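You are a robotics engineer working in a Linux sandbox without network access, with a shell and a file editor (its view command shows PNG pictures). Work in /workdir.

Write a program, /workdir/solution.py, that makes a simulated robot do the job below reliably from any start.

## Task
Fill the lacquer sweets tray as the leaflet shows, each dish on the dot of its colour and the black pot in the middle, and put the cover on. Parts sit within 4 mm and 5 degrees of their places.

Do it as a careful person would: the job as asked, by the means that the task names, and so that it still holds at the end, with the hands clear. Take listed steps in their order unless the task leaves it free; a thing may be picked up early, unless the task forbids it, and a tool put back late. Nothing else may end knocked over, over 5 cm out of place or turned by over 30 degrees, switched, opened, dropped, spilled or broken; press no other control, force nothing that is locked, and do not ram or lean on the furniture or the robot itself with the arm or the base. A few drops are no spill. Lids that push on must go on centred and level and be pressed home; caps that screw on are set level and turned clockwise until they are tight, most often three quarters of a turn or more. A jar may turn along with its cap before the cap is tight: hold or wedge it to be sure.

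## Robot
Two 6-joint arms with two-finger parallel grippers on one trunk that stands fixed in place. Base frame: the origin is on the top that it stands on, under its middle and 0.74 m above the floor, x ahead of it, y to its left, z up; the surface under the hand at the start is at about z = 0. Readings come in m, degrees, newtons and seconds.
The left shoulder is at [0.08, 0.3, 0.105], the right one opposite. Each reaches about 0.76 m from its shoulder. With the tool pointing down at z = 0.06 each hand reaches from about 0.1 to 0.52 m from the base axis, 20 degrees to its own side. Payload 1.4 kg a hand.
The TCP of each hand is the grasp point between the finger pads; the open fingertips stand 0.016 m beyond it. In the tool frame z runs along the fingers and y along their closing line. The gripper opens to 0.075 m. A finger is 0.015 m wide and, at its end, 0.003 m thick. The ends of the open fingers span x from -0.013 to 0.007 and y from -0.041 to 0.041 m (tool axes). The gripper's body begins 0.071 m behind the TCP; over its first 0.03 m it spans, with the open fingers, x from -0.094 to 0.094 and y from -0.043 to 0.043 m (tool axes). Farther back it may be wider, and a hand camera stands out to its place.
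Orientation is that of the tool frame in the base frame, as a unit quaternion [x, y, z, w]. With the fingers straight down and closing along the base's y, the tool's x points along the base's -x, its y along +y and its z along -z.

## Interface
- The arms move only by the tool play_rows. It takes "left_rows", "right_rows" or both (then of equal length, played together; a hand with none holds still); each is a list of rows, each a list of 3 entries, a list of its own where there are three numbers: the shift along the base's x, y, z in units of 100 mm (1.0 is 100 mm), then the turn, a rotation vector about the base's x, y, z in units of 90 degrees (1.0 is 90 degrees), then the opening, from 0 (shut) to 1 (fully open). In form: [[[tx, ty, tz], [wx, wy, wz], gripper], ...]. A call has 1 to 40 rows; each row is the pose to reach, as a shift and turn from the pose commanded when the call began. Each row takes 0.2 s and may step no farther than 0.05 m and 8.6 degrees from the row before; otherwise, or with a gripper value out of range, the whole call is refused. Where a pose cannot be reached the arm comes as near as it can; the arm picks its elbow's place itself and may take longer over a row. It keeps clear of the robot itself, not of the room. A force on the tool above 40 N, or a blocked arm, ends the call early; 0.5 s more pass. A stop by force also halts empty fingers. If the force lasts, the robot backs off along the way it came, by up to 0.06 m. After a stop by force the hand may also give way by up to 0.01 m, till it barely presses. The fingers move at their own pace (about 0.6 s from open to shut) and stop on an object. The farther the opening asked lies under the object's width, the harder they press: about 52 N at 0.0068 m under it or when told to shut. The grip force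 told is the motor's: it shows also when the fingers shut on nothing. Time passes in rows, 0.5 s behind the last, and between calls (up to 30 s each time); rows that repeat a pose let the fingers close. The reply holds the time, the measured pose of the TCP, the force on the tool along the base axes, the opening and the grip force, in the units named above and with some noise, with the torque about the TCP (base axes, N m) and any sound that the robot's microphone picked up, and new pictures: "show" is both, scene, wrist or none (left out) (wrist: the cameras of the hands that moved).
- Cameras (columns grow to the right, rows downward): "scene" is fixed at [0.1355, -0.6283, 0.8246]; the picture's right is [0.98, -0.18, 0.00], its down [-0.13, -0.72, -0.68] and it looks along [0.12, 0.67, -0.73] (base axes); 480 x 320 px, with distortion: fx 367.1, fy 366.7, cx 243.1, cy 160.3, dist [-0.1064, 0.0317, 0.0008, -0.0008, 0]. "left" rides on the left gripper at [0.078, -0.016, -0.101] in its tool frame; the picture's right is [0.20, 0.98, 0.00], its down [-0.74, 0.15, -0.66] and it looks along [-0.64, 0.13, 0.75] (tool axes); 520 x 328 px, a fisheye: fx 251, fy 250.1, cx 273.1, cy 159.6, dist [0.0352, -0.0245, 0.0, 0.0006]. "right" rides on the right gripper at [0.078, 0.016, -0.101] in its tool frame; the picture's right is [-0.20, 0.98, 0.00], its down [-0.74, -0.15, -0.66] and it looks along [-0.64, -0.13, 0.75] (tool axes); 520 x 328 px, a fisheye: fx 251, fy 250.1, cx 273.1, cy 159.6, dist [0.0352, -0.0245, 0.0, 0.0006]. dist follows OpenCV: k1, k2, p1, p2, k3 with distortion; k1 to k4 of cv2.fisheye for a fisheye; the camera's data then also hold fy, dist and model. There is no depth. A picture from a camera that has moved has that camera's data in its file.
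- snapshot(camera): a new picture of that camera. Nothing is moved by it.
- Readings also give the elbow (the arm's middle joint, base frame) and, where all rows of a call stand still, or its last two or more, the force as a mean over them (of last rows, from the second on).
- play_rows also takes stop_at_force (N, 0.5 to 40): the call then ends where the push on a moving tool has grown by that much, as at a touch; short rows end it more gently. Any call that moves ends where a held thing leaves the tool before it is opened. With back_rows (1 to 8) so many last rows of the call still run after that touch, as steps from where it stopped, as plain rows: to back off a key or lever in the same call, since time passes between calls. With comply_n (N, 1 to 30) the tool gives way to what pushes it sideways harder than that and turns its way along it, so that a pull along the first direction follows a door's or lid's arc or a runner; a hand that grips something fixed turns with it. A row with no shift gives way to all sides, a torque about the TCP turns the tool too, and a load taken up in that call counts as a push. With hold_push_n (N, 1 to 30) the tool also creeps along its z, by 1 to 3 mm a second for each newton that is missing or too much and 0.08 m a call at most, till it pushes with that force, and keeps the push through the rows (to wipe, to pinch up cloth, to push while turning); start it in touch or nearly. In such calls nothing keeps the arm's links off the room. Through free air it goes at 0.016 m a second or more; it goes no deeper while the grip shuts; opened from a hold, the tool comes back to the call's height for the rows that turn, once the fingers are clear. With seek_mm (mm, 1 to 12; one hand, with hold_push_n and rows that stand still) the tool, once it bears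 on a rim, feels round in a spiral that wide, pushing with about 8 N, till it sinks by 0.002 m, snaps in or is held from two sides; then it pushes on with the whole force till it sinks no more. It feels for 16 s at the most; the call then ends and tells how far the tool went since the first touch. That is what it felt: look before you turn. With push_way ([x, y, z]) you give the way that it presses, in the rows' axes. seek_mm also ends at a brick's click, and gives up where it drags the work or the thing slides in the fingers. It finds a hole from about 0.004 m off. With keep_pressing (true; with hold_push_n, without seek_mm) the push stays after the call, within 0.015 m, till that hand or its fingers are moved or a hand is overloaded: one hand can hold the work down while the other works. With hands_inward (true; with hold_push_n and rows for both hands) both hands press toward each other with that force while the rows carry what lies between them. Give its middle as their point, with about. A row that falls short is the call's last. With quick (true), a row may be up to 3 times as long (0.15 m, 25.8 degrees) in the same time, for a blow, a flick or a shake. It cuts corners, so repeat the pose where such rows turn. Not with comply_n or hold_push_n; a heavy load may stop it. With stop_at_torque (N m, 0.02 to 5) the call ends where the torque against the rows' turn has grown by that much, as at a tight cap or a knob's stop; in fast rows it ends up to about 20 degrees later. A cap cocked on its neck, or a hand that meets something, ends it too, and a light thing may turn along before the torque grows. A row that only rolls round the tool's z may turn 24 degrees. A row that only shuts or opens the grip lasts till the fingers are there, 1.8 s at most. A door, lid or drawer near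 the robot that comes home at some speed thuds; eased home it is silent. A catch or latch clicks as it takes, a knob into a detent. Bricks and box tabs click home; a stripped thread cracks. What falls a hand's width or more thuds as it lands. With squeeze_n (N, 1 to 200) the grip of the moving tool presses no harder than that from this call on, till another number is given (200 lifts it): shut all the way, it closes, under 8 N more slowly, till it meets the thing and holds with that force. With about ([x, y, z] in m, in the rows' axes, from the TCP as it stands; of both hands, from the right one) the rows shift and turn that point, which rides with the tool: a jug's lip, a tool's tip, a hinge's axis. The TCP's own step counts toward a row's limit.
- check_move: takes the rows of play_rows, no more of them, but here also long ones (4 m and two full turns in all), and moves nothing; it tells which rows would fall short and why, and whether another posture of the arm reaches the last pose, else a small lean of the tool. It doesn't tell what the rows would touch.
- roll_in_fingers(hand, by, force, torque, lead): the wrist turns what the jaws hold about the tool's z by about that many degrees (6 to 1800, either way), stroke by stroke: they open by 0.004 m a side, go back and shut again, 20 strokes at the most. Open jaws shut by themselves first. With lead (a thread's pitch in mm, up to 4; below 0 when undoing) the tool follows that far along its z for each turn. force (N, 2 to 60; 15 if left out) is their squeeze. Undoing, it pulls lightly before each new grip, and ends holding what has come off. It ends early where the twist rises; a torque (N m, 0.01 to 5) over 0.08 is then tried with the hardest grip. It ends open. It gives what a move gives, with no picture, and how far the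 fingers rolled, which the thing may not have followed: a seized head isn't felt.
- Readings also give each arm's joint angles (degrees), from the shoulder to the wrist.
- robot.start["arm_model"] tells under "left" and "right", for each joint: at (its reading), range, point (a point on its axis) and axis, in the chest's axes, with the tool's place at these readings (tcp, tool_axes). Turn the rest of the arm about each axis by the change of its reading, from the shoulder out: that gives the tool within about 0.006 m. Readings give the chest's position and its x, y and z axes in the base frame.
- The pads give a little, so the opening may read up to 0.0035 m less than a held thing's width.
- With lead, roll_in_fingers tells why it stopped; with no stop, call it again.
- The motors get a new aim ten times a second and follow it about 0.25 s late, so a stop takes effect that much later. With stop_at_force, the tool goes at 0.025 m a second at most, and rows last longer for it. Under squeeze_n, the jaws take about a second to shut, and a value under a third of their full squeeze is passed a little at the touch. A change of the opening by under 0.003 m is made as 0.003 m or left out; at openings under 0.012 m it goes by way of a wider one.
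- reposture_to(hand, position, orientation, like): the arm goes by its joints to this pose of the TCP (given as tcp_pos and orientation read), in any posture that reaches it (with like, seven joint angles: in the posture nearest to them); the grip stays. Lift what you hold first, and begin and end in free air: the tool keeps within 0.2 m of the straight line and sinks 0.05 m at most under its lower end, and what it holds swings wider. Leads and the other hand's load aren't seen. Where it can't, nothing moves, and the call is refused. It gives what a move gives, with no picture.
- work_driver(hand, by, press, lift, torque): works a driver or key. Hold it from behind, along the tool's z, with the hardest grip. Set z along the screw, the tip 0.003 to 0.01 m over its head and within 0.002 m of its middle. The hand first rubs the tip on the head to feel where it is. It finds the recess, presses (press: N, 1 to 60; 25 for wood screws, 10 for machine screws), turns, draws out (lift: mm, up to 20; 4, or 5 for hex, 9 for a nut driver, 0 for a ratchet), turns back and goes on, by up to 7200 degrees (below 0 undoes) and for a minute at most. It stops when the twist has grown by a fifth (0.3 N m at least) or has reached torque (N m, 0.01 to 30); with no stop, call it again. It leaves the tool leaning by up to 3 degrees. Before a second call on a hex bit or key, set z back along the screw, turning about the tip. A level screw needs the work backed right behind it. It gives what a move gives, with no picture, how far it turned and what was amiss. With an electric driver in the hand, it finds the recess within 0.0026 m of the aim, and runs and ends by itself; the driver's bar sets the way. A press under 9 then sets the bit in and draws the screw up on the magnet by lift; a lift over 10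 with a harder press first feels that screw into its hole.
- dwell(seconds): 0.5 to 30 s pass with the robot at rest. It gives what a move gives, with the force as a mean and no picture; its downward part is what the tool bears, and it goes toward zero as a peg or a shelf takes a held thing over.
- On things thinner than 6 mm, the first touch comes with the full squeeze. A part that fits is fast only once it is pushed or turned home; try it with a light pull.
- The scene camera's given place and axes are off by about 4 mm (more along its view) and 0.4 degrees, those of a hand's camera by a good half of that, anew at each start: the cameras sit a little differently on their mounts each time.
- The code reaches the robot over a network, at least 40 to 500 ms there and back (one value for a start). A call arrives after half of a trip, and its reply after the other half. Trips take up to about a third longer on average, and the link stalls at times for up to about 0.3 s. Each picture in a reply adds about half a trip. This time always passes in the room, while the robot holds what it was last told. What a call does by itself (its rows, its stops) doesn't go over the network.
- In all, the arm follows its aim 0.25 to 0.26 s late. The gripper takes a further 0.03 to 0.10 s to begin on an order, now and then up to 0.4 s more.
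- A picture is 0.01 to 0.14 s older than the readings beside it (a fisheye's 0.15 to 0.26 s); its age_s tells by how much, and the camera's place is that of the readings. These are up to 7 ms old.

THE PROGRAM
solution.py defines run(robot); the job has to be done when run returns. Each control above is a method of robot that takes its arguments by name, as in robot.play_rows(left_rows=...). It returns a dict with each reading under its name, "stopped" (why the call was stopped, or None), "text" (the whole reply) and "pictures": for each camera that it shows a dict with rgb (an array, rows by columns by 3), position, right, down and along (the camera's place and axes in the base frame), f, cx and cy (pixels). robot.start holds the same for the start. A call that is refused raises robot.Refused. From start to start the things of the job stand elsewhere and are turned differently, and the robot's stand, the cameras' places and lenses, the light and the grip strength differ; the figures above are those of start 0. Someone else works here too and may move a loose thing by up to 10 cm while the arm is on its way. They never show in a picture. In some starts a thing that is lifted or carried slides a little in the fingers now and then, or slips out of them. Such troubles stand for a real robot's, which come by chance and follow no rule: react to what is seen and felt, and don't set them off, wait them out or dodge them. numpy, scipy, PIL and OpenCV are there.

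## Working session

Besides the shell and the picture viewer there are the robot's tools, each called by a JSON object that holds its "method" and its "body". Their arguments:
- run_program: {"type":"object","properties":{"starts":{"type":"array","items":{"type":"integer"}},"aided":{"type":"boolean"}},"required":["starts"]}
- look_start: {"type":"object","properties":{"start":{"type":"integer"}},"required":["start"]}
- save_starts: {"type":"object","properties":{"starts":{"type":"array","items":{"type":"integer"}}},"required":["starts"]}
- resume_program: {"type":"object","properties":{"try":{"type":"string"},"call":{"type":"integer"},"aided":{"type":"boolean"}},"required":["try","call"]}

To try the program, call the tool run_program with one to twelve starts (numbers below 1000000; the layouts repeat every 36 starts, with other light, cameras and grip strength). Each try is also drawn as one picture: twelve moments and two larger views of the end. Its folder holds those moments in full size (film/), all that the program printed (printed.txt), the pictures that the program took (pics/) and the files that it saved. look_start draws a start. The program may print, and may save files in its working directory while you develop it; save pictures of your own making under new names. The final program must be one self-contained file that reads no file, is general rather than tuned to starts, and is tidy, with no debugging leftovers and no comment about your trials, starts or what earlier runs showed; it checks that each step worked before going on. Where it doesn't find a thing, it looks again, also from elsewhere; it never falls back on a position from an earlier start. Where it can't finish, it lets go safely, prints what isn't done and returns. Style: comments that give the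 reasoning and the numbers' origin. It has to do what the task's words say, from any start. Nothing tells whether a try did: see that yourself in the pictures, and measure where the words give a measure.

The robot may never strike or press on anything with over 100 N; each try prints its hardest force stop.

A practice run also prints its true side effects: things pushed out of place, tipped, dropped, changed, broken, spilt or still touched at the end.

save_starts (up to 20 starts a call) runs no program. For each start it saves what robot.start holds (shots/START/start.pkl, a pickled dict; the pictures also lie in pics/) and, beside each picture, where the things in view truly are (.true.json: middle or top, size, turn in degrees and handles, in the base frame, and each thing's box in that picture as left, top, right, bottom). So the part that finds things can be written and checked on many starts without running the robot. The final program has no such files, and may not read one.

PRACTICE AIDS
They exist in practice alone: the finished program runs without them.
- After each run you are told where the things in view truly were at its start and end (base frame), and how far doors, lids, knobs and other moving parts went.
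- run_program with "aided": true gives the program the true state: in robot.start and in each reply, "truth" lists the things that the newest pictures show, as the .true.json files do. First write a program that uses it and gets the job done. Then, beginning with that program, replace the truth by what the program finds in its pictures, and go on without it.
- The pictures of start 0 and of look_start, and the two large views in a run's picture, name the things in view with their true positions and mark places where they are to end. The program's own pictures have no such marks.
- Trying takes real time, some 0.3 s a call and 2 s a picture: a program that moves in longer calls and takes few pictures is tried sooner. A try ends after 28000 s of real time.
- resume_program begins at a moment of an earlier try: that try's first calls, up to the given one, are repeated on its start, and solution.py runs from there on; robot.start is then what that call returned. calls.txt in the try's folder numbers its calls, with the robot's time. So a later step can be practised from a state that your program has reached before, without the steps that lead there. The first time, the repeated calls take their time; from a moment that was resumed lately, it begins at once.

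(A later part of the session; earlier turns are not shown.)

```bash
cd /workdir && cat parts/10_geom.py parts/15_kin.py parts/20_shapes.py
```

```text
import itertools

import cv2
import numpy as np
from scipy.spatial import ConvexHull
from scipy.spatial.transform import Rotation

# ---------------------------------------------------------------- geometry
# Poses are 4 x 4 matrices; lengths are in metres and angles in radians.

DEG = np.pi / 180
UP = np.array([0.0, 0.0, 1.0])


def rot_x(a):
    c, s = np.cos(a), np.sin(a)
    return np.array([[1, 0, 0, 0], [0, c, -s, 0], [0, s, c, 0], [0, 0, 0, 1.0]])


def rot_y(a):
    c, s = np.cos(a), np.sin(a)
    return np.array([[c, 0, s, 0], [0, 1, 0, 0], [-s, 0, c, 0], [0, 0, 0, 1.0]])


def rot_z(a):
    c, s = np.cos(a), np.sin(a)
    return np.array([[c, -s, 0, 0], [s, c, 0, 0], [0, 0, 1, 0], [0, 0, 0, 1.0]])


def shift(x=0.0, y=0.0, z=0.0):
    return np.array([[1, 0, 0, x], [0, 1, 0, y], [0, 0, 1, z], [0, 0, 0, 1.0]])


def inv(T):
    out = np.eye(4)
    out[:3, :3] = T[:3, :3].T
    out[:3, 3] = -T[:3, :3].T @ T[:3, 3]
    return out


def to_pose(v):
    """Pose (or stack of poses) from [rotation vector, shift]."""
    v = np.asarray(v, float)
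    T = np.zeros(v.shape[:-1] + (4, 4))
    T[..., :3, :3] = Rotation.from_rotvec(v[..., :3]).as_matrix()
    T[..., :3, 3], T[..., 3, 3] = v[..., 3:], 1
    return T


def to_vector(T):
    return np.concatenate([Rotation.from_matrix(T[..., :3, :3]).as_rotvec(), T[..., :3, 3]], -1)


def apply(T, points):
    return points @ np.swapaxes(T[..., :3, :3], -1, -2) + T[..., None, :3, 3]


def unit(v):
    return v / (np.linalg.norm(v, axis=-1, keepdims=True) + 1e-12)


def wrap(a, period=2 * np.pi):
    return (a + period / 2) % period - period / 2


def yaw_of(T):
    return np.arctan2(T[1, 0] - T[0, 1], T[0, 0] + T[1, 1])


def tilt_of(T):
    return np.arccos(np.clip(T[2, 2], -1, 1))


def levelled(T, z=0.0):
    return shift(T[0, 3], T[1, 3], z) @ rot_z(yaw_of(T))


def spread(tilt, yaw, xy, z):
    """Standard deviations of a pose, given in degrees and millimetres."""
    return np.array([tilt * DEG, tilt * DEG, yaw * DEG, xy / 1000, xy / 1000, z / 1000])


def hexagon(apothem):
    a = np.arange(6) * 60 * DEG
    return np.c_[np.cos(a), np.sin(a)] * apothem / np.cos(30 * DEG)


def at_height(outline, z):
    return np.c_[outline, np.full(len(outline), z)]


class Solid:
    """A convex solid, for sight lines and clearances."""

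    def __init__(self, corners):
        self.corners = np.array(corners, float)
        planes = ConvexHull(self.corners).equations
        self.planes = planes[np.unique(planes.round(5) + 0.0, axis=0, return_index=True)[1]]

    def distance(self, points):
        """Distance from the solid, negative inside; too small near corners, which is safe."""
        return (points @ self.planes[:, :3].T + self.planes[:, 3]).max(-1)

    def hides(self, eye, points, margin):
        """Which sight lines from the eye to the points pass through the solid."""
        a = self.planes[:, :3] @ eye + self.planes[:, 3] - margin
        b = points @ self.planes[:, :3].T + self.planes[:, 3] - margin
        t = a / np.where(np.abs(a - b) < 1e-12, 1e-12, a - b)
        enters = np.where((a > 0) & (b <= 0), t, 0).max(-1)
        leaves = np.where((a <= 0) & (b > 0), t, 1).min(-1)
        return (enters < leaves) & ~((a > 0) & (b > 0)).any(-1)


def prism(outline, bottom, top):
    return Solid(np.vstack([at_height(outline, bottom), at_height(outline, top)]))


def box(x, y, z):
    return Solid(list(itertools.product(x, y, z)))


# ---------------------------------------------------------------- the arms
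# Link lengths are those of robot.start["arm_model"]. Joints here: base yaw, shoulder, elbow,
# wrist pitch, wrist side-swing and roll, the last two being zero with the tool in the arm's plane.

HANDS = ("left", "right")
SIDE = {"left": 1, "right": -1}
UPPER, FOREARM, WRIST, HAND, CRANK, SHOULDER = 0.264, 0.2522, 0.0739, 0.1664, 0.0439, 0.020
ELBOW_BEND = 13.76 * DEG
DOWN = rot_y(np.pi)  # the tool pointing down, with its camera toward -x
# The joints' ranges less a margin for corrections; the elbow also stays short of straight.
LOWEST = np.array([-135, -80, 24, -86, -80, -116]) * DEG
HIGHEST = np.array([135, 112, 168, 87, 80, 116]) * DEG


def foot(hand):
    return np.array([0.06, 0.3 * SIDE[hand], 0.105])


def links(hand, q):
    """Frames at the shoulder, the elbow, the wrist's pitch joint, its cross point and the TCP."""
    shoulder = shift(*foot(hand)) @ rot_z(q[0]) @ shift(SHOULDER)
    elbow = shoulder @ rot_y(q[1]) @ shift(z=UPPER)
    wrist = elbow @ rot_y(q[2] - ELBOW_BEND) @ shift(z=FOREARM)
    cross = wrist @ rot_y(q[3] + ELBOW_BEND) @ shift(z=WRIST)
    return shoulder, elbow, wrist, cross, cross @ rot_x(q[4]) @ rot_z(q[5]) @ shift(CRANK, 0, HAND)


def forward(hand, q):
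    return links(hand, q)[-1]


def joints(hand, T):
    """Elbow-up joint angles for tool poses; beyond the arm's length they leave it straight."""
    x, y, z = np.moveaxis(T[..., :3, 3] - T[..., :3, :3] @ [CRANK, 0, HAND] - foot(hand), -1, 0)
    yaw = np.arctan2(y, x)
    c, s = np.cos(yaw)[..., None], np.sin(yaw)[..., None]
    outward, sideways = c * T[..., 0, :3] + s * T[..., 1, :3], c * T[..., 1, :3] - s * T[..., 0, :3]
    pitch = np.arctan2(outward[..., 2], T[..., 2, 2]) % (2 * np.pi)
    r, z = np.hypot(x, y) - SHOULDER - WRIST * np.sin(pitch), z - WRIST * np.cos(pitch)
    bend = np.arccos(np.clip((r * r + z * z - UPPER ** 2 - FOREARM ** 2) / (2 * UPPER * FOREARM), -1, 1))
    shoulder = np.arctan2(r, z) - np.arctan2(FOREARM * np.sin(bend), UPPER + FOREARM * np.cos(bend))
    elbow = bend + ELBOW_BEND
    swing, roll = -np.arcsin(np.clip(sideways[..., 2], -1, 1)), np.arctan2(sideways[..., 0], sideways[..., 1])
    return np.stack([yaw, shoulder, elbow, pitch - shoulder - elbow, swing, roll], -1)


def read_pose(reply, hand):
    T = shift(*reply[hand + "_tcp_pos"])
    T[:3, :3] = Rotation.from_quat(reply[hand + "_orientation"]).as_matrix()
    return T


def to_polar(hand, T):
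    """A tool pose as bearing and distance from the arm's foot, height, twist about the vertical
    (counted from the bearing) and two angles of tilt. Straight lines in these keep a load level."""
    x, y = T[:2, 3] - foot(hand)[:2]
    bearing, twist = np.arctan2(y, x), yaw_of(T @ DOWN)
    return np.r_[bearing, np.hypot(x, y), T[2, 3], wrap(twist - bearing), to_vector(rot_z(-twist) @ T @ DOWN)[:2]]


def from_polar(hand, bearing, distance, z, twist=0.0, tilt_x=0.0, tilt_y=0.0):
    place = shift(*foot(hand)[:2], z) @ rot_z(bearing) @ shift(distance) @ rot_z(twist)
    return place @ to_pose([tilt_x, tilt_y, 0, 0, 0, 0]) @ DOWN


# ---------------------------------------------------------------- the parts
# Every part's frame lies in the middle of its underside. A hexagon has corners on its x axis,
# and a dish has its long side toward +y. Sizes are measured from close views of the parts.

DOTS = ["red", "yellow", "green", "orange", "blue", "white"]  # anticlockwise from the tray's +y
STEPS = ["yellow", "red", "orange", "green", "white", "blue", "pot", "cover"]  # the leaflet's order
FLOOR = 0.0075       # top of the tray's plate; the dishes, the pot and the cover all stand on it
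RIM_TOP = 0.0233
DOT_CIRCLE = 0.0582  # from the tray's middle to a dot, which is also the middle of its dish
DISH_TOP, POT_TOP, COVER_TOP, KNOB_TOP = 0.036, 0.056, 0.064, 0.090

COLOURS = DOTS + ["black", "table", "gold", "pale", "any", "none", "light"]


def dish_outline(inset=0.0):
    """94 x 57 mm, with sides at 60 degrees."""
    y, slope = 0.0285 - inset, np.tan(30 * DEG)
    middle = 0.047 - 0.0285 * slope - inset / np.cos(30 * DEG)
    return np.array([[middle + y * slope, y], [-middle - y * slope, y],
                     [-middle + y * slope, -y], [middle - y * slope, -y]])


def sides(outline):
    """Ends and outward normal of each side of an anticlockwise outline."""
    for a, b in zip(outline, np.roll(outline, -1, 0)):
        yield a, b, unit(np.array([b[1] - a[1], a[0] - b[0], 0.0]))


def along(a, b, step, trim=0.0):
    length = np.linalg.norm(b - a)
    count = max(1, int(round((length - 2 * trim) / step)))
    t = (trim + (np.arange(count) + 0.5) / count * (length - 2 * trim)) / length
    return a + t[:, None] * (b - a)


class Samples:
    """Points on a part's surface, each with the colour that belongs there. A point shows only
    where its `front` faces the eye and its `back`, if it has one, faces away."""

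    def __init__(self):
        self.columns = {}

    def add(self, points, colour, weight=1.0, front=UP, back=(0, 0, 0), way=UP, side=UP):
        n = len(points)
        new = dict(point=points, colour=np.full(n, COLOURS.index(colour)), weight=np.full(n, weight))
        for name, vector in dict(front=front, back=back, way=way, side=side).items():
            new[name] = np.broadcast_to(np.array(vector, float), (n, 3))
        for name, values in new.items():
            self.columns[name] = np.concatenate([self.columns.get(name, values[:0]), values])

    def __getitem__(self, name):
        return self.columns[name]

    def facing(self, eye):
        """Cosine between each front and its sight line; zero where the point does not show."""
        point = self["point"]
        front, back = (eye @ self[side].T - (point * self[side]).sum(1) for side in ("front", "back"))
        distance = np.sqrt((eye * eye).sum(-1, keepdims=True) - 2 * eye @ point.T + (point * point).sum(1))
        return np.maximum(front, 0) * (back <= 0) / distance


class Shape:
    """What a part looks like. Patches (colours on it) and the halo (table around it) find it
    roughly; edges, each with a known colour on one side, then place it to a fraction of a pixel."""

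    def __init__(self, colour, outline, height, turns, step):
        self.colour, self.outline, self.height, self.turns, self.step = colour, outline, height, turns, step
        self.radius = np.linalg.norm(outline, axis=1).max()
        self.symmetries = np.array([rot_z(2 * np.pi * k / turns) for k in range(turns)])
        self.solids = [prism(outline, 0, height)]  # what must not be hit
        self.screens = list(self.solids)           # what cannot be seen through
        self.masks = list(self.solids)             # what lies in front of everything else when it is held
        self.twins = [np.eye(4)]                   # poses in which it looks nearly the same
        self.patches, self.halo, self.edges = Samples(), Samples(), Samples()

    def line(self, a, b, colour, side, **kind):
        self.edges.add(along(a, b, self.step, 0.002), colour, way=unit(b - a), side=side, **kind)

    def border(self, outline, z, colour, inward, weight=1.0):
        """Edges all round an outline, with the colour inside or outside of it."""
        for a, b, normal in sides(outline):
            self.line(np.r_[a, z], np.r_[b, z], colour, -normal if inward else normal, weight=weight)

    def band(self, outline, z, colour, weight=1.0):
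        for a, b, _ in sides(outline):
            self.patches.add(along(np.r_[a, z], np.r_[b, z], 3 * self.step), colour, weight)

    def walls(self, top, colour, levels=(0.3, 0.7), foot=0.5):
        """Upright walls on the outline. Their feet lie in shadow and so count less. Black lacquer
        mirrors whatever is near, so its edges can have any colour."""
        faces = list(sides(self.outline))
        outer, rim = ("any", "any") if colour == "black" else (colour, "light")
        for i, (a, b, normal) in enumerate(faces):
            a0, b0, a1, b1 = np.r_[a, 0], np.r_[b, 0], np.r_[a, top], np.r_[b, top]
            way, before, after = unit(b0 - a0), faces[i - 1][2], faces[(i + 1) % len(faces)][2]
            self.line(a1, b1, outer, -normal, back=normal)
            self.line(a1, b1, rim, -normal, front=normal, back=-UP, weight=0.5)
            self.line(a0, b0, outer, UP, front=normal, back=-UP, weight=foot)
            self.line(a0, a1, outer, way, front=normal, back=before, weight=0.7)
            self.line(b0, b1, outer, -way, front=normal, back=after, weight=0.7)
            for level in levels:
                points = along(a0, b0, 3 * self.step) + level * top * UP
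                self.patches.add(points, colour, front=normal)
            for start, end, other in ((a1, b1, UP), (a0, b0, -UP), (a0, a1, before)):
                points = along(start, end, 3 * self.step) + 0.0045 * unit(normal + other)
                self.halo.add(points, colour, front=normal, back=other)
                self.halo.add(points, colour, front=other, back=normal)

    def underside(self, colour):
        """What shows only of a part that has fallen over."""
        edge = "any" if colour == "black" else colour
        for a, b, normal in sides(self.outline):
            self.line(np.r_[a, self.height], np.r_[b, self.height], edge, -UP, front=normal, back=UP)
            self.line(np.r_[a, 0], np.r_[b, 0], edge, -normal, front=-UP, back=normal)


def ring_solids(section):
    """A hexagonal ring as six solids, from its section's (apothem, height) corners."""
    return [Solid([(*corner * apothem, z) for corner in (a, b) for apothem, z in section])
            for a, b, _ in sides(hexagon(1.0))]


def dish_shape(colour):
    shape = Shape(colour, dish_outline(), DISH_TOP, 1, 0.003)
    # It is a triangle with one corner cut off, so a third of a turn nearly matches.
    shape.twins = [shift(y=0.001) @ rot_z(a * DEG) @ shift(y=-0.001) for a in (0, 120, 240)]
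    shape.walls(DISH_TOP, colour)
    shape.underside(colour)
    shape.border(dish_outline(0.0028), DISH_TOP, colour, inward=False)  # the rim's inner edge
    shape.band(dish_outline(0.0014), DISH_TOP, colour)
    shape.band(dish_outline(0.012), DISH_TOP, "none")  # sweets: anything but table or dish
    return shape


def red_on_red():
    """On the red tray the red dish stands out only by its pale sweets."""
    shape = dish_shape("red")
    shape.colour, shape.patches, shape.halo = "pale", Samples(), Samples()
    shape.band(dish_outline(0.0014), DISH_TOP, "red", 0.5)
    for inset in (0.012, 0.019):
        shape.band(dish_outline(inset), DISH_TOP - 0.006, "pale", 2.0)
    for a, b, _ in sides(dish_outline(-0.004)):
        shape.halo.add(along(np.r_[a, DISH_TOP], np.r_[b, DISH_TOP], 0.01), "pale")
    return shape


def pot_shape():
    shape = Shape("black", hexagon(0.025), POT_TOP, 6, 0.002)
    shape.walls(POT_TOP, "black", levels=(0.2, 0.5, 0.8))
    shape.underside("black")
    shape.band(hexagon(0.012), POT_TOP, "red", 2.0)  # the melon seeds
    return shape


def cover_shape():
    shape = Shape("red", hexagon(0.0985), COVER_TOP, 6, 0.006)
    shape.walls(COVER_TOP, "red", foot=0.3)
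    shape.border(hexagon(0.080), COVER_TOP, "red", inward=False)  # the window
    shape.band(hexagon(0.090), COVER_TOP, "red", 2.0)
    shape.patches.add(at_height(hexagon(0.005), KNOB_TOP), "gold", 2.0)
    for a, b, _ in sides(hexagon(0.060)):
        shape.halo.add(along(np.r_[a, COVER_TOP], np.r_[b, COVER_TOP], 0.02), "red")
    knob = prism(hexagon(0.013), COVER_TOP, KNOB_TOP)
    shape.solids.append(knob)
    shape.masks = [knob] + ring_solids(list(itertools.product((0.080, 0.0985), (COVER_TOP - 0.003, COVER_TOP))))
    shape.screens = shape.masks + ring_solids(list(itertools.product((0.093, 0.0985), (0, COVER_TOP))))
    return shape


def tray_shape(filled=()):
    """The tray; for the rough search its dishes, if it has any yet, count as a part of it."""
    shape = Shape("red", hexagon(0.1028), FLOOR, 1, 0.005)
    shape.solids.append(prism(hexagon(0.0922), FLOOR, RIM_TOP))
    shape.screens = ring_solids(list(itertools.product((0.0892, 0.0908), (FLOOR, RIM_TOP - 0.001))))
    shape.twins = [rot_z(k * 60 * DEG) for k in range(6)]
    skyline = FLOOR + DISH_TOP if filled else RIM_TOP
    for a, b, normal in sides(shape.outline):
        shape.line(np.r_[a, FLOOR], np.r_[b, FLOOR], "red", -normal, back=normal, weight=1.5)
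        shape.line(np.r_[a, 0], np.r_[b, 0], "red", UP, front=normal)
        for z, back in ((skyline, normal), (0, -normal)):
            shape.halo.add(along(np.r_[a, z], np.r_[b, z], 0.015) + 0.006 * normal, "red", back=back)
        ledge = along(np.r_[0.95 * a, FLOOR], np.r_[0.95 * b, FLOOR], 0.015)
        shape.patches.add(ledge, "red", 0.7, back=-normal - 0.3 * UP)
    # The rim has a gold cap shaped like a steep roof: two eaves and a ridge.
    for a, b, normal in sides(hexagon(1.0)):
        for sign, apothem in ((-1, 0.0880), (1, 0.0923)):
            roof, other = (unit(s * normal + 0.45 * UP) for s in (sign, -sign))
            uphill = UP - 0.45 * sign * normal
            eave = 0.0184 - 0.0006 * sign
            shape.line(np.r_[apothem * a, eave], np.r_[apothem * b, eave], "gold", uphill,
                       front=roof, weight=0.6)
            shape.line(np.r_[0.0904 * a, RIM_TOP], np.r_[0.0904 * b, RIM_TOP], "gold", -uphill,
                       front=roof, back=other, weight=0.7)
    angles = np.arange(20) * 18 * DEG
    ring = np.c_[np.cos(angles), np.sin(angles), 0 * angles]
    for colour in DOTS:
        place = seat(colour)
        centre = place[:3, 3] + 0.0008 * UP
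        if colour in filled:
            for a, b, _ in sides(dish_outline(0.0014)):
                shape.patches.add(apply(place, along(np.r_[a, DISH_TOP], np.r_[b, DISH_TOP], 0.012)), colour)
            continue
        shape.patches.add(centre + 0.006 * ring[::4], colour, 2.0)
        shape.patches.add(centre + 0.021 * ring[::2], "red", 0.5)
        if colour != "red":  # the red dot hardly stands out from the lacquer
            shape.edges.add(centre + 0.0135 * ring, "red", way=np.cross(UP, ring), side=ring)
    return shape


def leaflet_shape():
    """An A3 card leaning back by 27 degrees, with its foot along x and its face toward -y."""
    shape = Shape("white", np.array([(-0.21, 0), (0.21, 0), (0.21, 0.193), (-0.21, 0.193)]), 0.265, 1, 0.02)
    top = np.array([0, 0.134, 0.265])
    shape.solids = shape.screens = [Solid([*at_height(shape.outline, 0), top + [0.21, 0, 0], top - [0.21, 0, 0]])]
    face, corner = unit(np.cross([1, 0, 0], top)), np.array([0.21, 0, 0])
    for level in (0.03, 0.25, 0.5, 0.75, 0.97):
        shape.patches.add(along(-corner, corner, 0.02) + level * top, "white", 2.0 if level < 0.1 else 1.0, face)
    shape.halo.add(along(-corner, corner, 0.02) - [0, 0.012, 0], "white")
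    for sign in (-1, 1):
        shape.halo.add(along(0 * top, 0.5 * top, 0.02) + sign * 1.07 * corner, "white")
    return shape


def seat(name):
    """Where a part belongs, in the tray's frame."""
    if name in DOTS:
        return rot_z(DOTS.index(name) * 60 * DEG) @ shift(0, DOT_CIRCLE, FLOOR)
    return shift(z=FLOOR)


SHAPES = {colour: dish_shape(colour) for colour in DOTS}
SHAPES.update(pot=pot_shape(), cover=cover_shape(), tray=tray_shape(), leaflet=leaflet_shape())
RED_ON_RED = red_on_red()

# The mast between the arms, which leans back from its socket, and each arm's base plate and column.
FIXTURES = [prism(hexagon(0.055), 0, 0.09),
            Solid([*at_height(hexagon(0.03), 0.09), *at_height(hexagon(0.03) - [0.13, 0], 0.6)])]
for _x, _y, _ in map(foot, HANDS):
    FIXTURES += [box((_x - 0.04, _x + 0.04), (_y - 0.10, _y + 0.10), (0, 0.02)),
                 prism(hexagon(0.035) + [_x, _y], 0, 0.10)]
```

```bash
cd /workdir && cat parts/30_vision.py parts/40_estimate.py
```

```text
# ---------------------------------------------------------------- seeing

TABLE_LOW, TABLE_HIGH = np.array([-0.04, -0.72]), np.array([0.74, 0.72])  # where things can stand


def ramp(value, zero, one):
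    return np.clip((value - zero) / (one - zero), 0, 1)


def pick(image, pixels):
    """The image's values at fractional pixel positions."""
    flat = pixels.reshape(-1, 2).astype(np.float32)
    grid = np.zeros((-(-len(flat) // 1024) * 1024, 2), np.float32)  # remap wants a modest 2-D grid
    grid[:len(flat)] = flat
    values = cv2.remap(image, grid.reshape(-1, 1024, 2), None, cv2.INTER_LINEAR)
    return values.reshape(len(grid), -1)[:len(flat)].reshape(pixels.shape[:-1] + image.shape[2:])


def finger(width, sign):
    """One finger in the tool frame: a wedge that leans back toward the wrist's roll axis."""
    corners = [(0.007, 0, 0.016), (-0.003, 0, 0.016), (0.007, 0.003, 0.016), (-0.003, 0.003, 0.016),
               (-0.014, 0, 0.006), (0.022, 0, -0.071), (0.022, 0.019, -0.066),
               (-0.062, 0, -0.062), (-0.045, 0.030, -0.071)]
    return Solid([(x, sign * (width / 2 + y), z) for x, y, z in corners])


class Jaws:
    """Both fingers, as things that stand in the camera's way."""

    def __init__(self, width):
        self.screens = [finger(width, sign) for sign in (-1, 1)]


class View:
    """One picture, with the camera's pose and a map of how well each pixel matches each colour."""

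    TABLE = np.array([100.0, 135.0, 105.0])  # the green top under neutral light
    RAYS = {}

    def __init__(self, picture):
        self.focus = np.array([picture["f"], picture["fy"]])
        self.centre = np.array([picture["cx"], picture["cy"]])
        self.lens, self.fisheye = np.array(picture["dist"], float), picture["model"] == "fisheye"
        axes = np.array([picture["right"], picture["down"], picture["along"]], float).T
        self.read = shift(*picture["position"])
        self.read[:3, :3] = Rotation.from_matrix(axes).as_matrix()
        self.pose = self.read
        self.hand, self.q = None, None  # the arm that took it, and its joint readings
        self.carried = []               # shape and pose (camera frame) of a part in the fingers
        self.rgb = picture["rgb"].astype(np.float32)
        self.rays = self.pixel_rays()
        self.open = np.ones(self.rgb.shape[:2], np.float32)  # zero where the robot is in the way
        self.open[:3], self.open[-3:], self.open[:, :3], self.open[:, -3:] = 0, 0, 0, 0
        if self.fisheye:
            self.open[self.rays[..., 2] < np.cos(58 * DEG)] = 0  # the lens's dark border

    def project(self, points):
        """Pixels of points in the camera's frame."""
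        k = self.lens
        if self.fisheye:
            x, y, z = np.moveaxis(points, -1, 0)
            radius = np.sqrt(x * x + y * y) + 1e-12
            angle = np.minimum(np.arctan2(radius, z), 1.5)
            s = angle * angle
            gain = angle * (1 + s * (k[0] + s * (k[1] + s * (k[2] + s * k[3])))) / radius
            return np.stack([x * gain * self.focus[0] + self.centre[0], y * gain * self.focus[1] + self.centre[1]], -1)
        flat = np.clip(points[..., :2] / np.maximum(points[..., 2:], 1e-3), -1.5, 1.5)
        x, y, s = flat[..., 0], flat[..., 1], (flat ** 2).sum(-1)
        gain = 1 + s * (k[0] + s * (k[1] + s * k[4]))
        return np.stack([x * gain + 2 * k[2] * x * y + k[3] * (s + 2 * x * x),
                         y * gain + 2 * k[3] * x * y + k[2] * (s + 2 * y * y)], -1) * self.focus + self.centre

    def pixel_rays(self):
        key = (*self.focus, *self.centre, *self.lens)
        if key not in self.RAYS:
            height, width = self.rgb.shape[:2]
            pixels = np.dstack(np.meshgrid(np.arange(width), np.arange(height))).reshape(-1, 1, 2)
            K = np.array([[self.focus[0], 0, self.centre[0]], [0, self.focus[1], self.centre[1]], [0, 0, 1]])
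            undistort = cv2.fisheye.undistortPoints if self.fisheye else cv2.undistortPoints
            flat = undistort(pixels.astype(float), K, self.lens).reshape(height, width, 2)
            self.RAYS[key] = unit(np.dstack([flat, np.ones((height, width))]))
        return self.RAYS[key]

    def ground(self, z):
        """Where each pixel's ray meets the level z."""
        rays = self.rays @ self.pose[:3, :3].T
        return self.pose[:2, 3] + rays[..., :2] * (self.pose[2, 3] - z) / np.maximum(-rays[..., 2:], 1e-3)

    def mask(self, solid, T, grow):
        """Pixels covered by a solid at the pose T in the camera's frame."""
        corners = apply(T, solid.corners)
        t = np.linspace(0, 1, 7)[:, None, None, None]
        points = (corners[:, None] * t + corners[None] * (1 - t)).reshape(-1, 3)  # edges look curved
        points = points[points[:, 2] > 0.01]
        covered = np.zeros(self.open.shape, np.uint8)
        if len(points) > 2:
            hull = cv2.convexHull(self.project(points).round().astype(np.int32))
            cv2.fillConvexPoly(covered, hull, 1)
            if grow:
                cv2.polylines(covered, [hull], True, 1, 2 * grow)
        return covered > 0

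    def classify(self):
        """Balance the colours on the table, then rate each pixel. Glare only adds white, so
        hue is trusted more than saturation or brightness."""
        smooth = cv2.GaussianBlur(self.rgb, (0, 0), 0.7)
        ground = self.ground(0)
        on_top = (np.abs(ground - [0.33, 0]) < [0.33, 0.65]).all(-1) & (self.open > 0)
        share = smooth / (smooth.sum(-1, keepdims=True) + 1)
        greenish = (on_top & (share[..., 1] > share[..., 0] + 0.02) & (share[..., 1] > share[..., 2] + 0.03)
                    & (share[..., 0] > 0.24) & (smooth[..., 1] > 45))
        top = np.median(smooth[greenish], 0) if greenish.sum() > 500 else self.TABLE
        gain = (self.TABLE / top).astype(np.float32)
        self.image = smooth * gain
        hsv = cv2.cvtColor(cv2.GaussianBlur(self.rgb, (0, 0), 1.0) * gain, cv2.COLOR_RGB2HSV)
        hue, sat, value = hsv[..., 0], hsv[..., 1], hsv[..., 2] / self.TABLE[1]

        def near(centre, full, none):
            return ramp(np.abs(wrap(hue - centre, 360)), none, full)

        vivid = ramp(sat * value, 0.06, 0.13)
        maps = dict(
            red=near(357, 12, 22) * ramp(sat, 0.15, 0.40) * vivid,
            yellow=near(50, 9, 19) * ramp(sat, 0.25, 0.50) * vivid,
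            green=near(140, 25, 40) * ramp(sat, 0.33, 0.52) * vivid,
            orange=near(23, 8, 16) * ramp(sat, 0.25, 0.50) * vivid,
            blue=near(213, 20, 40) * ramp(sat, 0.25, 0.50) * vivid,
            white=ramp(sat, 0.20, 0.10) * ramp(value, 0.35, 0.55),
            black=ramp(value, 0.45, 0.25) * ramp(sat * value, 0.16, 0.09),
            table=near(128, 25, 45) * ramp(sat, 0.06, 0.14) * ramp(sat, 0.52, 0.38) * ramp(value, 0.2, 0.35),
            gold=near(38, 14, 30) * ramp(sat, 0.25, 0.50) * vivid,
            pale=ramp(sat, 0.50, 0.30) * ramp(value, 0.45, 0.75) * (1 - near(128, 25, 45) * ramp(sat, 0.10, 0.18)),
            any=0 * value, light=np.log(value + 0.1))
        maps["none"] = 1 - np.maximum(maps["table"], maps["black"] * 0.5)
        self.maps = np.stack([maps[colour] for colour in COLOURS]).astype(np.float32)
        return self

    def rate(self, colour, pixels):
        """How well each pixel matches the colour that goes with it."""
        height, width = self.open.shape
        column, row = np.clip(pixels[..., 0], 0, width - 1), np.clip(pixels[..., 1], 0, height - 1)
        return pick(self.maps.reshape(-1, width), np.stack([column, row + colour * height], -1))

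    def texture(self):
        """The picture's fine detail, evened out so that a change of light matters little."""
        grey = np.log(self.rgb + 20).mean(-1)
        detail = cv2.GaussianBlur(grey, (0, 0), 1) - cv2.GaussianBlur(grey, (0, 0), 3)
        return detail / np.sqrt(cv2.GaussianBlur(detail ** 2, (0, 0), 6) + 1e-4)

    def still_shows(self, pattern):
        """Whether a piece of an earlier picture's texture is still in its place, to within a pixel."""
        scores = cv2.matchTemplate(np.pad(self.texture(), 12), pattern, cv2.TM_CCORR)
        return scores[11:14, 11:14].max() >= max(scores.max(), 0.25 * (pattern ** 2).sum())

    def shows(self, points, others):
        """Which points (in the camera's frame) are in the picture and not behind other things."""
        shows = pick(self.open, self.project(points)) > 0.99
        for shape, T in others:
            back = inv(T)
            for solid in shape.screens:  # slightly shrunk, so that nothing hides its own edges
                shows &= ~solid.hides(back[:3, 3], apply(back, points), -0.0003)
        return shows


def match(view, shape, poses):
    """How well a part at each of these poses (camera frame) explains the colours, from 0 to 1.
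    Hidden points count as a little evidence against, so that nothing is found where it cannot be seen."""
    eyes = -np.einsum("nij,ni->nj", poses[:, :3, :3], poses[:, :3, 3])
    score = 1
    for samples in (shape.patches, shape.halo):
        pixels = view.project(apply(poses, samples["point"]))
        facing, rating = samples.facing(eyes), view.rate(samples["colour"], pixels)
        if samples is shape.halo:
            facing = facing > 0
            rating = 0.5 * (1 - rating) + 0.5 * view.rate(COLOURS.index("table"), pixels)
        weight, shown = facing * samples["weight"], pick(view.open, pixels)
        score = score * (weight * shown * rating).sum(1) / ((weight * (0.8 * shown + 0.2)).sum(1) + 1e-9)
    return score


def search(view, shape, seeds, scatter, rng, rest=np.eye(4)):
    """Best pose near the seeds: keep the best, scatter copies of them ever less, and repeat.
    A part that is not upright is scattered in a frame in which it has the pose `rest`."""
    poses = np.array(seeds)
    twins = shape.twins if rest[2, 2] > 0.5 else [np.eye(4), rot_z(np.pi)]
    for narrowing in (1, 0.7, 0.5, 0.3, 0.2, 0.1):
        copies = poses[rng.integers(len(poses), size=max(500, 2 * len(poses)))]
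        copies[::3] = copies[::3] @ rng.choice(twins, len(copies[::3]))
        copies = copies @ to_pose(rng.normal(size=(len(copies), 6)) * scatter * narrowing)
        poses = np.concatenate([poses, copies])
        scores = match(view, shape, poses @ rest)
        poses = poses[np.argsort(-scores)[:25]]
    return poses[0] @ rest, scores.max()


class Fit:
    """A pose in the camera's frame, its information matrix (part's frame), the share of the
    visible edges that the picture bears out, and their summed weight."""

    def __init__(self, pose, information, support, amount):
        self.pose, self.information, self.support, self.amount = pose, information, support, amount
        self.match = 0.0

    def merit(self):
        """Colours and edges both have to agree, on enough of the part."""
        return self.match * self.support * min(1.0, self.amount / 40)


def visible_edges(view, group, T, others):
    """The edge points of a group that show: place, pixel, direction and normal in the picture
    (toward the side of known colour), colour and weight."""
    rows, screens = [], list(others) + [(shape, T @ place) for shape, place, _ in group]
    for shape, place, trust in group:
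        edges, P = shape.edges, T @ place
        points, eye = apply(P, edges["point"]), inv(P)[:3, 3]
        facing = edges.facing(eye)
        keep = facing > 0.03
        keep[keep] = view.shows(points[keep], screens)
        pixels = view.project(points[keep])
        way, side = (view.project(points[keep] + 0.001 * edges[name][keep] @ P[:3, :3].T) - pixels
                     for name in ("way", "side"))
        normal = unit(way)[:, ::-1] * [1, -1]
        normal *= np.sign((normal * side).sum(1))[:, None]
        # Glossy walls seen at a grazing angle mirror their surroundings.
        weight = trust * edges["weight"][keep] * ramp(facing[keep], 0, 0.3)
        rows.append((apply(place, edges["point"][keep]), pixels, way, normal, edges["colour"][keep], weight))
    return [np.concatenate(column) for column in zip(*rows)]


def colour_steps(view, pixels, way, normal, colour, reach):
    """Where along each normal the colour changes fastest, and how much each such step looks
    like the edge: it has to be clear and to have the part's colour on the right side, with
    another colour or a darker shade of it on the other. Where glare has bleached the part, it is
    enough that the table ends there. For black parts any step counts, and most one from the
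    table to something darker."""
    offsets = np.arange(-reach - 2.5, reach + 2.6, 0.5)
    line = pixels[:, None] + offsets[:, None] * normal[:, None]
    profile = sum(pick(view.image, line + t * way[:, None]) for t in (-1, 0, 1)) / 3
    rating = view.rate(colour[:, None], line)
    light, table = (view.rate(COLOURS.index(name), line) for name in ("light", "table"))
    step = np.linalg.norm(profile[:, 5:-3] - profile[:, 3:-5], axis=-1)
    left, mid, right = step[:, :-2], step[:, 1:-1], step[:, 2:]
    peak = (mid >= left) & (mid > right)
    where = offsets[5:-5] + 0.25 * (left - right) / np.minimum(left - 2 * mid + right, -1e-6) * peak
    inside, outside = np.s_[:, 9:-1], np.s_[:, 1:-9]
    lighter = light[inside] - light[outside]
    coloured = np.max([ramp(rating[inside] - rating[outside], 0.0, 0.35),
                       ramp(rating[inside], 0.2, 0.8) * ramp(lighter, 0.05, 0.25),
                       0.8 * ramp(table[outside] - table[inside], 0.2, 0.7)], axis=0)
    black = np.maximum(0.7, ramp(table[outside], 0.3, 0.8) * ramp(lighter, -0.1, -0.3))
    right_way = np.where(colour[:, None] == COLOURS.index("any"), black, coloured)
    return where, peak * ramp(mid, 2, 9) * (0.05 + 0.95 * right_way) * pick(view.open, line[:, 5:-5])


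def fit_edges(view, group, start, prior, sigma, others=(), reaches=(8, 6, 4, 3, 2.5, 2.5)):
    """Fit a rigid group of (shape, pose in the group, weight) to the picture's edges.

    All colour steps within reach pull on an edge point, nearer ones more, and the reach shrinks
    as the pose settles. `prior` with `sigma` holds what the picture does not tell."""
    T = start
    for reach in reaches:
        points, pixels, way, normal, colour, weight = visible_edges(view, group, T, others)
        if len(points) < 12:
            return Fit(T, np.zeros((6, 6)), 0.0, 0.0)
        where, strength = colour_steps(view, pixels, way, normal, colour, reach)
        moved = T @ to_pose(1e-4 * np.eye(6))
        slopes = ((view.project(apply(moved, points)) - pixels) * normal).sum(-1).T / 1e-4
        change, pull = np.zeros(6), np.diag(sigma ** -2.0)
        off_prior = to_vector(inv(prior) @ T)
        for width in np.linspace(reach / 2, reach / 3, 4):
            miss = where - (slopes @ change)[:, None]
            belief = strength * np.exp(-0.5 * (miss / width) ** 2)
            belief /= belief.sum(1, keepdims=True) + 0.15
            # Neighbouring points err together, so each counts as good to only 1.5 px.
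            information = (slopes.T * weight * belief.sum(1)) @ slopes / 1.5 ** 2
            gradient = slopes.T @ (weight * (belief * where).sum(1)) / 1.5 ** 2
            change = np.linalg.solve(information + pull, gradient - pull @ off_prior)
        T = T @ to_pose(change)
    agrees = (strength * (np.abs(miss) < 1.2)).max(1)
    return Fit(T, information, (agrees * weight).sum() / weight.sum(), (agrees * weight).sum())


def fit_in_hand(view, name, tool, width, seen, fresh):
    """Fit a held part that was last at the pose `seen`; `tool` is the tool's pose (both in the
    camera's frame). A fresh grip lies within a millimetre or two of the plan. Later the part can
    slide down between the pads, or swing about them if it is knocked. Rims in the background
    lend false edges, so the wilder of two poses is believed only if it explains clearly more."""
    up = (view.pose @ tool)[2, :3]
    pivot = tool @ rot_y(np.arctan2(up[0], up[2]))  # between the pads, with its z upward
    place = inv(pivot) @ seen
    jaws = [(Jaws(width + 0.008), tool)]  # set wide, so that the edges between them stay in sight
    twist = 4 if name == "cover" else 1.2 if fresh else 0.4  # the knob is round

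    def best_of(drops, swings, swing, sideways, down):
        sigma = np.r_[np.array([twist, swing, twist]) * DEG, sideways, 0.0025 if fresh else 0.0004, down]
        starts = [pivot @ shift(z=-drop) @ rot_y(angle * DEG) for drop in drops for angle in swings]
        return max((fit_edges(view, [(SHAPES[name], place, 1.0)], start, start, sigma, jaws) for start in starts),
                   key=lambda fit: fit.support)

    best = best_of([0], [0], 1.2, 0.0015, 0.0015) if fresh else best_of([0.001, 0.005, 0.009, 0.013], [0], 2.5, 0.001, 0.003)
    if best.support < (0.45 if fresh else 0.8):
        knocked = best_of([-0.004, 0.004], [-22, -10, 0, 10, 22], 10, 0.005, 0.005)
        if knocked.support > 1.2 * best.support + 0.03:
            best = knocked
    best.pose = best.pose @ place
    return best


def shows_lid(view, name, T, z):
    """Whether a part's end face at this height is its lid; None if the picture does not tell.
    The pot's seeds are red. Sweets mottle a dish's lid by over 6 %, twice as much as grain does its bottom."""
    points = np.vstack([at_height(share * SHAPES[name].outline, z) for share in np.linspace(0.1, 0.75, 6)])
    points = np.vstack([points + t * (np.roll(points, 1, 0) - points) for t in np.linspace(0, 1, 6, endpoint=False)])
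    pixels = view.project(apply(T, points))
    shows = pick(view.open, pixels) > 0.99
    if shows.mean() < 0.5:
        return None
    colours, flat = pick(view.image, pixels[shows]), np.c_[points[shows, :2], np.ones(shows.sum())]
    if name == "pot":
        red, glare = np.percentile(colours @ [1, -0.5, -0.5], 80) > 9, colours.mean() > 120
        return None if glare and not red else red
    uneven = colours - flat @ np.linalg.lstsq(flat, colours, rcond=None)[0]
    return np.abs(uneven).mean() > 0.045 * (colours.mean() + 30)


def lid_outward(view, name, fit):
    """A part has the same outline either way up, but only its lid shows what is in it.
    Turn the fit over if need be; tell whether either face showed well enough to decide."""
    height, eye = SHAPES[name].height, inv(fit.pose)[:3, 3]
    at_lid = eye[2] > height
    if max(eye[2] - height, -eye[2]) < 0.25 * np.linalg.norm(eye):
        return False
    lid = shows_lid(view, name, fit.pose, height * at_lid)
    if lid is not None and lid != at_lid:
        fit.pose = fit.pose @ shift(z=height) @ rot_y(np.pi)
    return lid is not None


def blobs(view, shape, ignore):
    """Likely places of a part: for each blob of its colour, the points of the table under it."""
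    ground = view.ground(0.6 * shape.height)
    inside = ((ground > TABLE_LOW) & (ground < TABLE_HIGH)).all(-1)
    mask = (view.maps[COLOURS.index(shape.colour)] > 0.5) & (view.open > 0) & inside & ~ignore
    joined = cv2.morphologyEx(mask.astype(np.uint8), cv2.MORPH_CLOSE, np.ones((5, 5), np.uint8))
    count, labels, stats, _ = cv2.connectedComponentsWithStats(joined)
    found = []
    for label in 1 + np.argsort(-stats[1:, cv2.CC_STAT_AREA])[:5]:
        points = ground[labels == label]
        if len(points) >= 15 and np.ptp(points, axis=0).max() > 0.6 * shape.radius:
            found.append(points)
    return found


# ---------------------------------------------------------------- where things truly are


class Estimate:
    """Kalman filter over the arms' errors and the places of the things that lie flat on the table.

    The joint readings are off by some degrees, so every fitted part also calibrates the arm that
    saw it. Per arm the state holds constant joint offsets, offsets that hold only near the present
    posture (play and sag), and the camera's slip on its mount; per part x, y and yaw."""

    STEADY = np.array([0.6, 0.7, 0.7, 2.6, 2.0, 2.8]) * DEG
    PASSING = np.array([0.25, 0.35, 0.35, 0.35, 0.3, 0.3]) * DEG
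    SLOTS = {name: 36 + 3 * i for i, name in enumerate(STEPS + ["tray"])}

    def __init__(self, start):
        poses = {hand: read_pose(start, hand) for hand in HANDS}
        self.mounts = {hand: inv(poses[hand]) @ View(start["pictures"][hand]).read for hand in HANDS}
        self.homes = {hand: joints(hand, poses[hand]) for hand in HANDS}
        arm = np.r_[self.STEADY, self.PASSING, spread(0.25, 0.25, 1.5, 1.5)]
        self.x = np.zeros(36 + 3 * len(self.SLOTS))
        self.P = np.diag(np.r_[arm, arm, np.ones(3 * len(self.SLOTS))] ** 2)
        self.posture = dict(self.homes)

    def offsets(self, hand, x=None):
        i, x = 18 * HANDS.index(hand), self.x if x is None else x
        return x[i:i + 6] + x[i + 6:i + 12]

    def mount(self, hand, x=None):
        i, x = 18 * HANDS.index(hand), self.x if x is None else x
        return self.mounts[hand] @ to_pose(x[i + 12:i + 18])

    def zero(self, hand, x=None):
        """The arms are zeroed at home: there the steady offsets turn the tool but do not move it."""
        i, x, home = 18 * HANDS.index(hand), self.x if x is None else x, self.homes[hand]
        return shift(*(forward(hand, home) - forward(hand, home + x[i:i + 6]))[:3, 3])

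    def tool(self, hand, q, x=None):
        """The true pose that goes with these joint readings."""
        return self.zero(hand, x) @ forward(hand, q + self.offsets(hand, x))

    def readings(self, hand, T):
        """The joint readings that go with these true poses."""
        return joints(hand, inv(self.zero(hand)) @ T) - self.offsets(hand)

    def camera(self, hand, q, x=None):
        return self.tool(hand, q, x) @ self.mount(hand, x)

    def part(self, name, x=None):
        i, x = self.SLOTS[name], self.x if x is None else x
        return shift(x[i], x[i + 1]) @ rot_z(x[i + 2])

    def arrive(self, hand, q):
        """The farther the arm has moved, the less of its passing error stays."""
        kept = 0.9 * np.exp(-np.abs(q - self.posture[hand]).max() / (50 * DEG))
        self.posture[hand] = q
        rows = 18 * HANDS.index(hand) + np.arange(6, 12)
        self.x[rows] *= kept
        self.P[rows] *= kept
        self.P[:, rows] *= kept
        self.P[rows, rows] += (1 - kept ** 2) * self.PASSING ** 2

    def put(self, name, T):
        """Start a part afresh at about this pose."""
        rows = self.SLOTS[name] + np.arange(3)
        self.x[rows] = T[0, 3], T[1, 3], yaw_of(T)
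        self.P[rows], self.P[:, rows] = 0, 0
        self.P[rows, rows] = 0.05 ** 2, 0.05 ** 2, 0.3 ** 2

    def loosen(self, name):
        """Allow for a part having been nudged."""
        rows = self.SLOTS[name] + np.arange(3)
        self.P[rows, rows] += 0.002 ** 2, 0.002 ** 2, DEG ** 2

    def observe(self, name, hand, q, fit):
        """Take in a fit, unless it contradicts the state; tell whether it was taken."""
        noise = 4 * np.linalg.inv(fit.information + np.eye(6)) + np.diag(spread(0.4, 0.2, 0.3, 0.4) ** 2)
        if name != "tray":  # small parts give their distance less surely
            sight = unit(inv(fit.pose)[:3, 3])
            noise[3:, 3:] += np.outer(sight, sight) * (0.012 * np.linalg.norm(fit.pose[:3, 3])) ** 2
        seen = fit.pose @ nearest_turn(name, fit.pose, inv(self.camera(hand, q)) @ self.part(name))

        def miss(x):
            return to_vector(inv(seen) @ inv(self.camera(hand, q, x)) @ self.part(name, x))

        residual, H = miss(self.x), np.zeros((6, len(self.x)))
        for i in np.r_[18 * HANDS.index(hand) + np.arange(18), self.SLOTS[name] + np.arange(3)]:
            H[:, i] = (miss(self.x + 1e-5 * np.eye(len(self.x))[i]) - residual) / 1e-5
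        S = H @ self.P @ H.T + noise
        if residual @ np.linalg.solve(S, residual) > 30:  # six degrees of freedom
            return False
        gain = np.linalg.solve(S, H @ self.P).T
        self.x -= gain @ residual
        self.P -= gain @ S @ gain.T
        return True


def nearest_turn(name, T, goal):
    """The turn of a symmetric part that brings its pose T nearest to the goal."""
    period = 2 * np.pi / SHAPES[name].turns
    angle = yaw_of(inv(T) @ goal)
    return rot_z(angle - wrap(angle, period))
```

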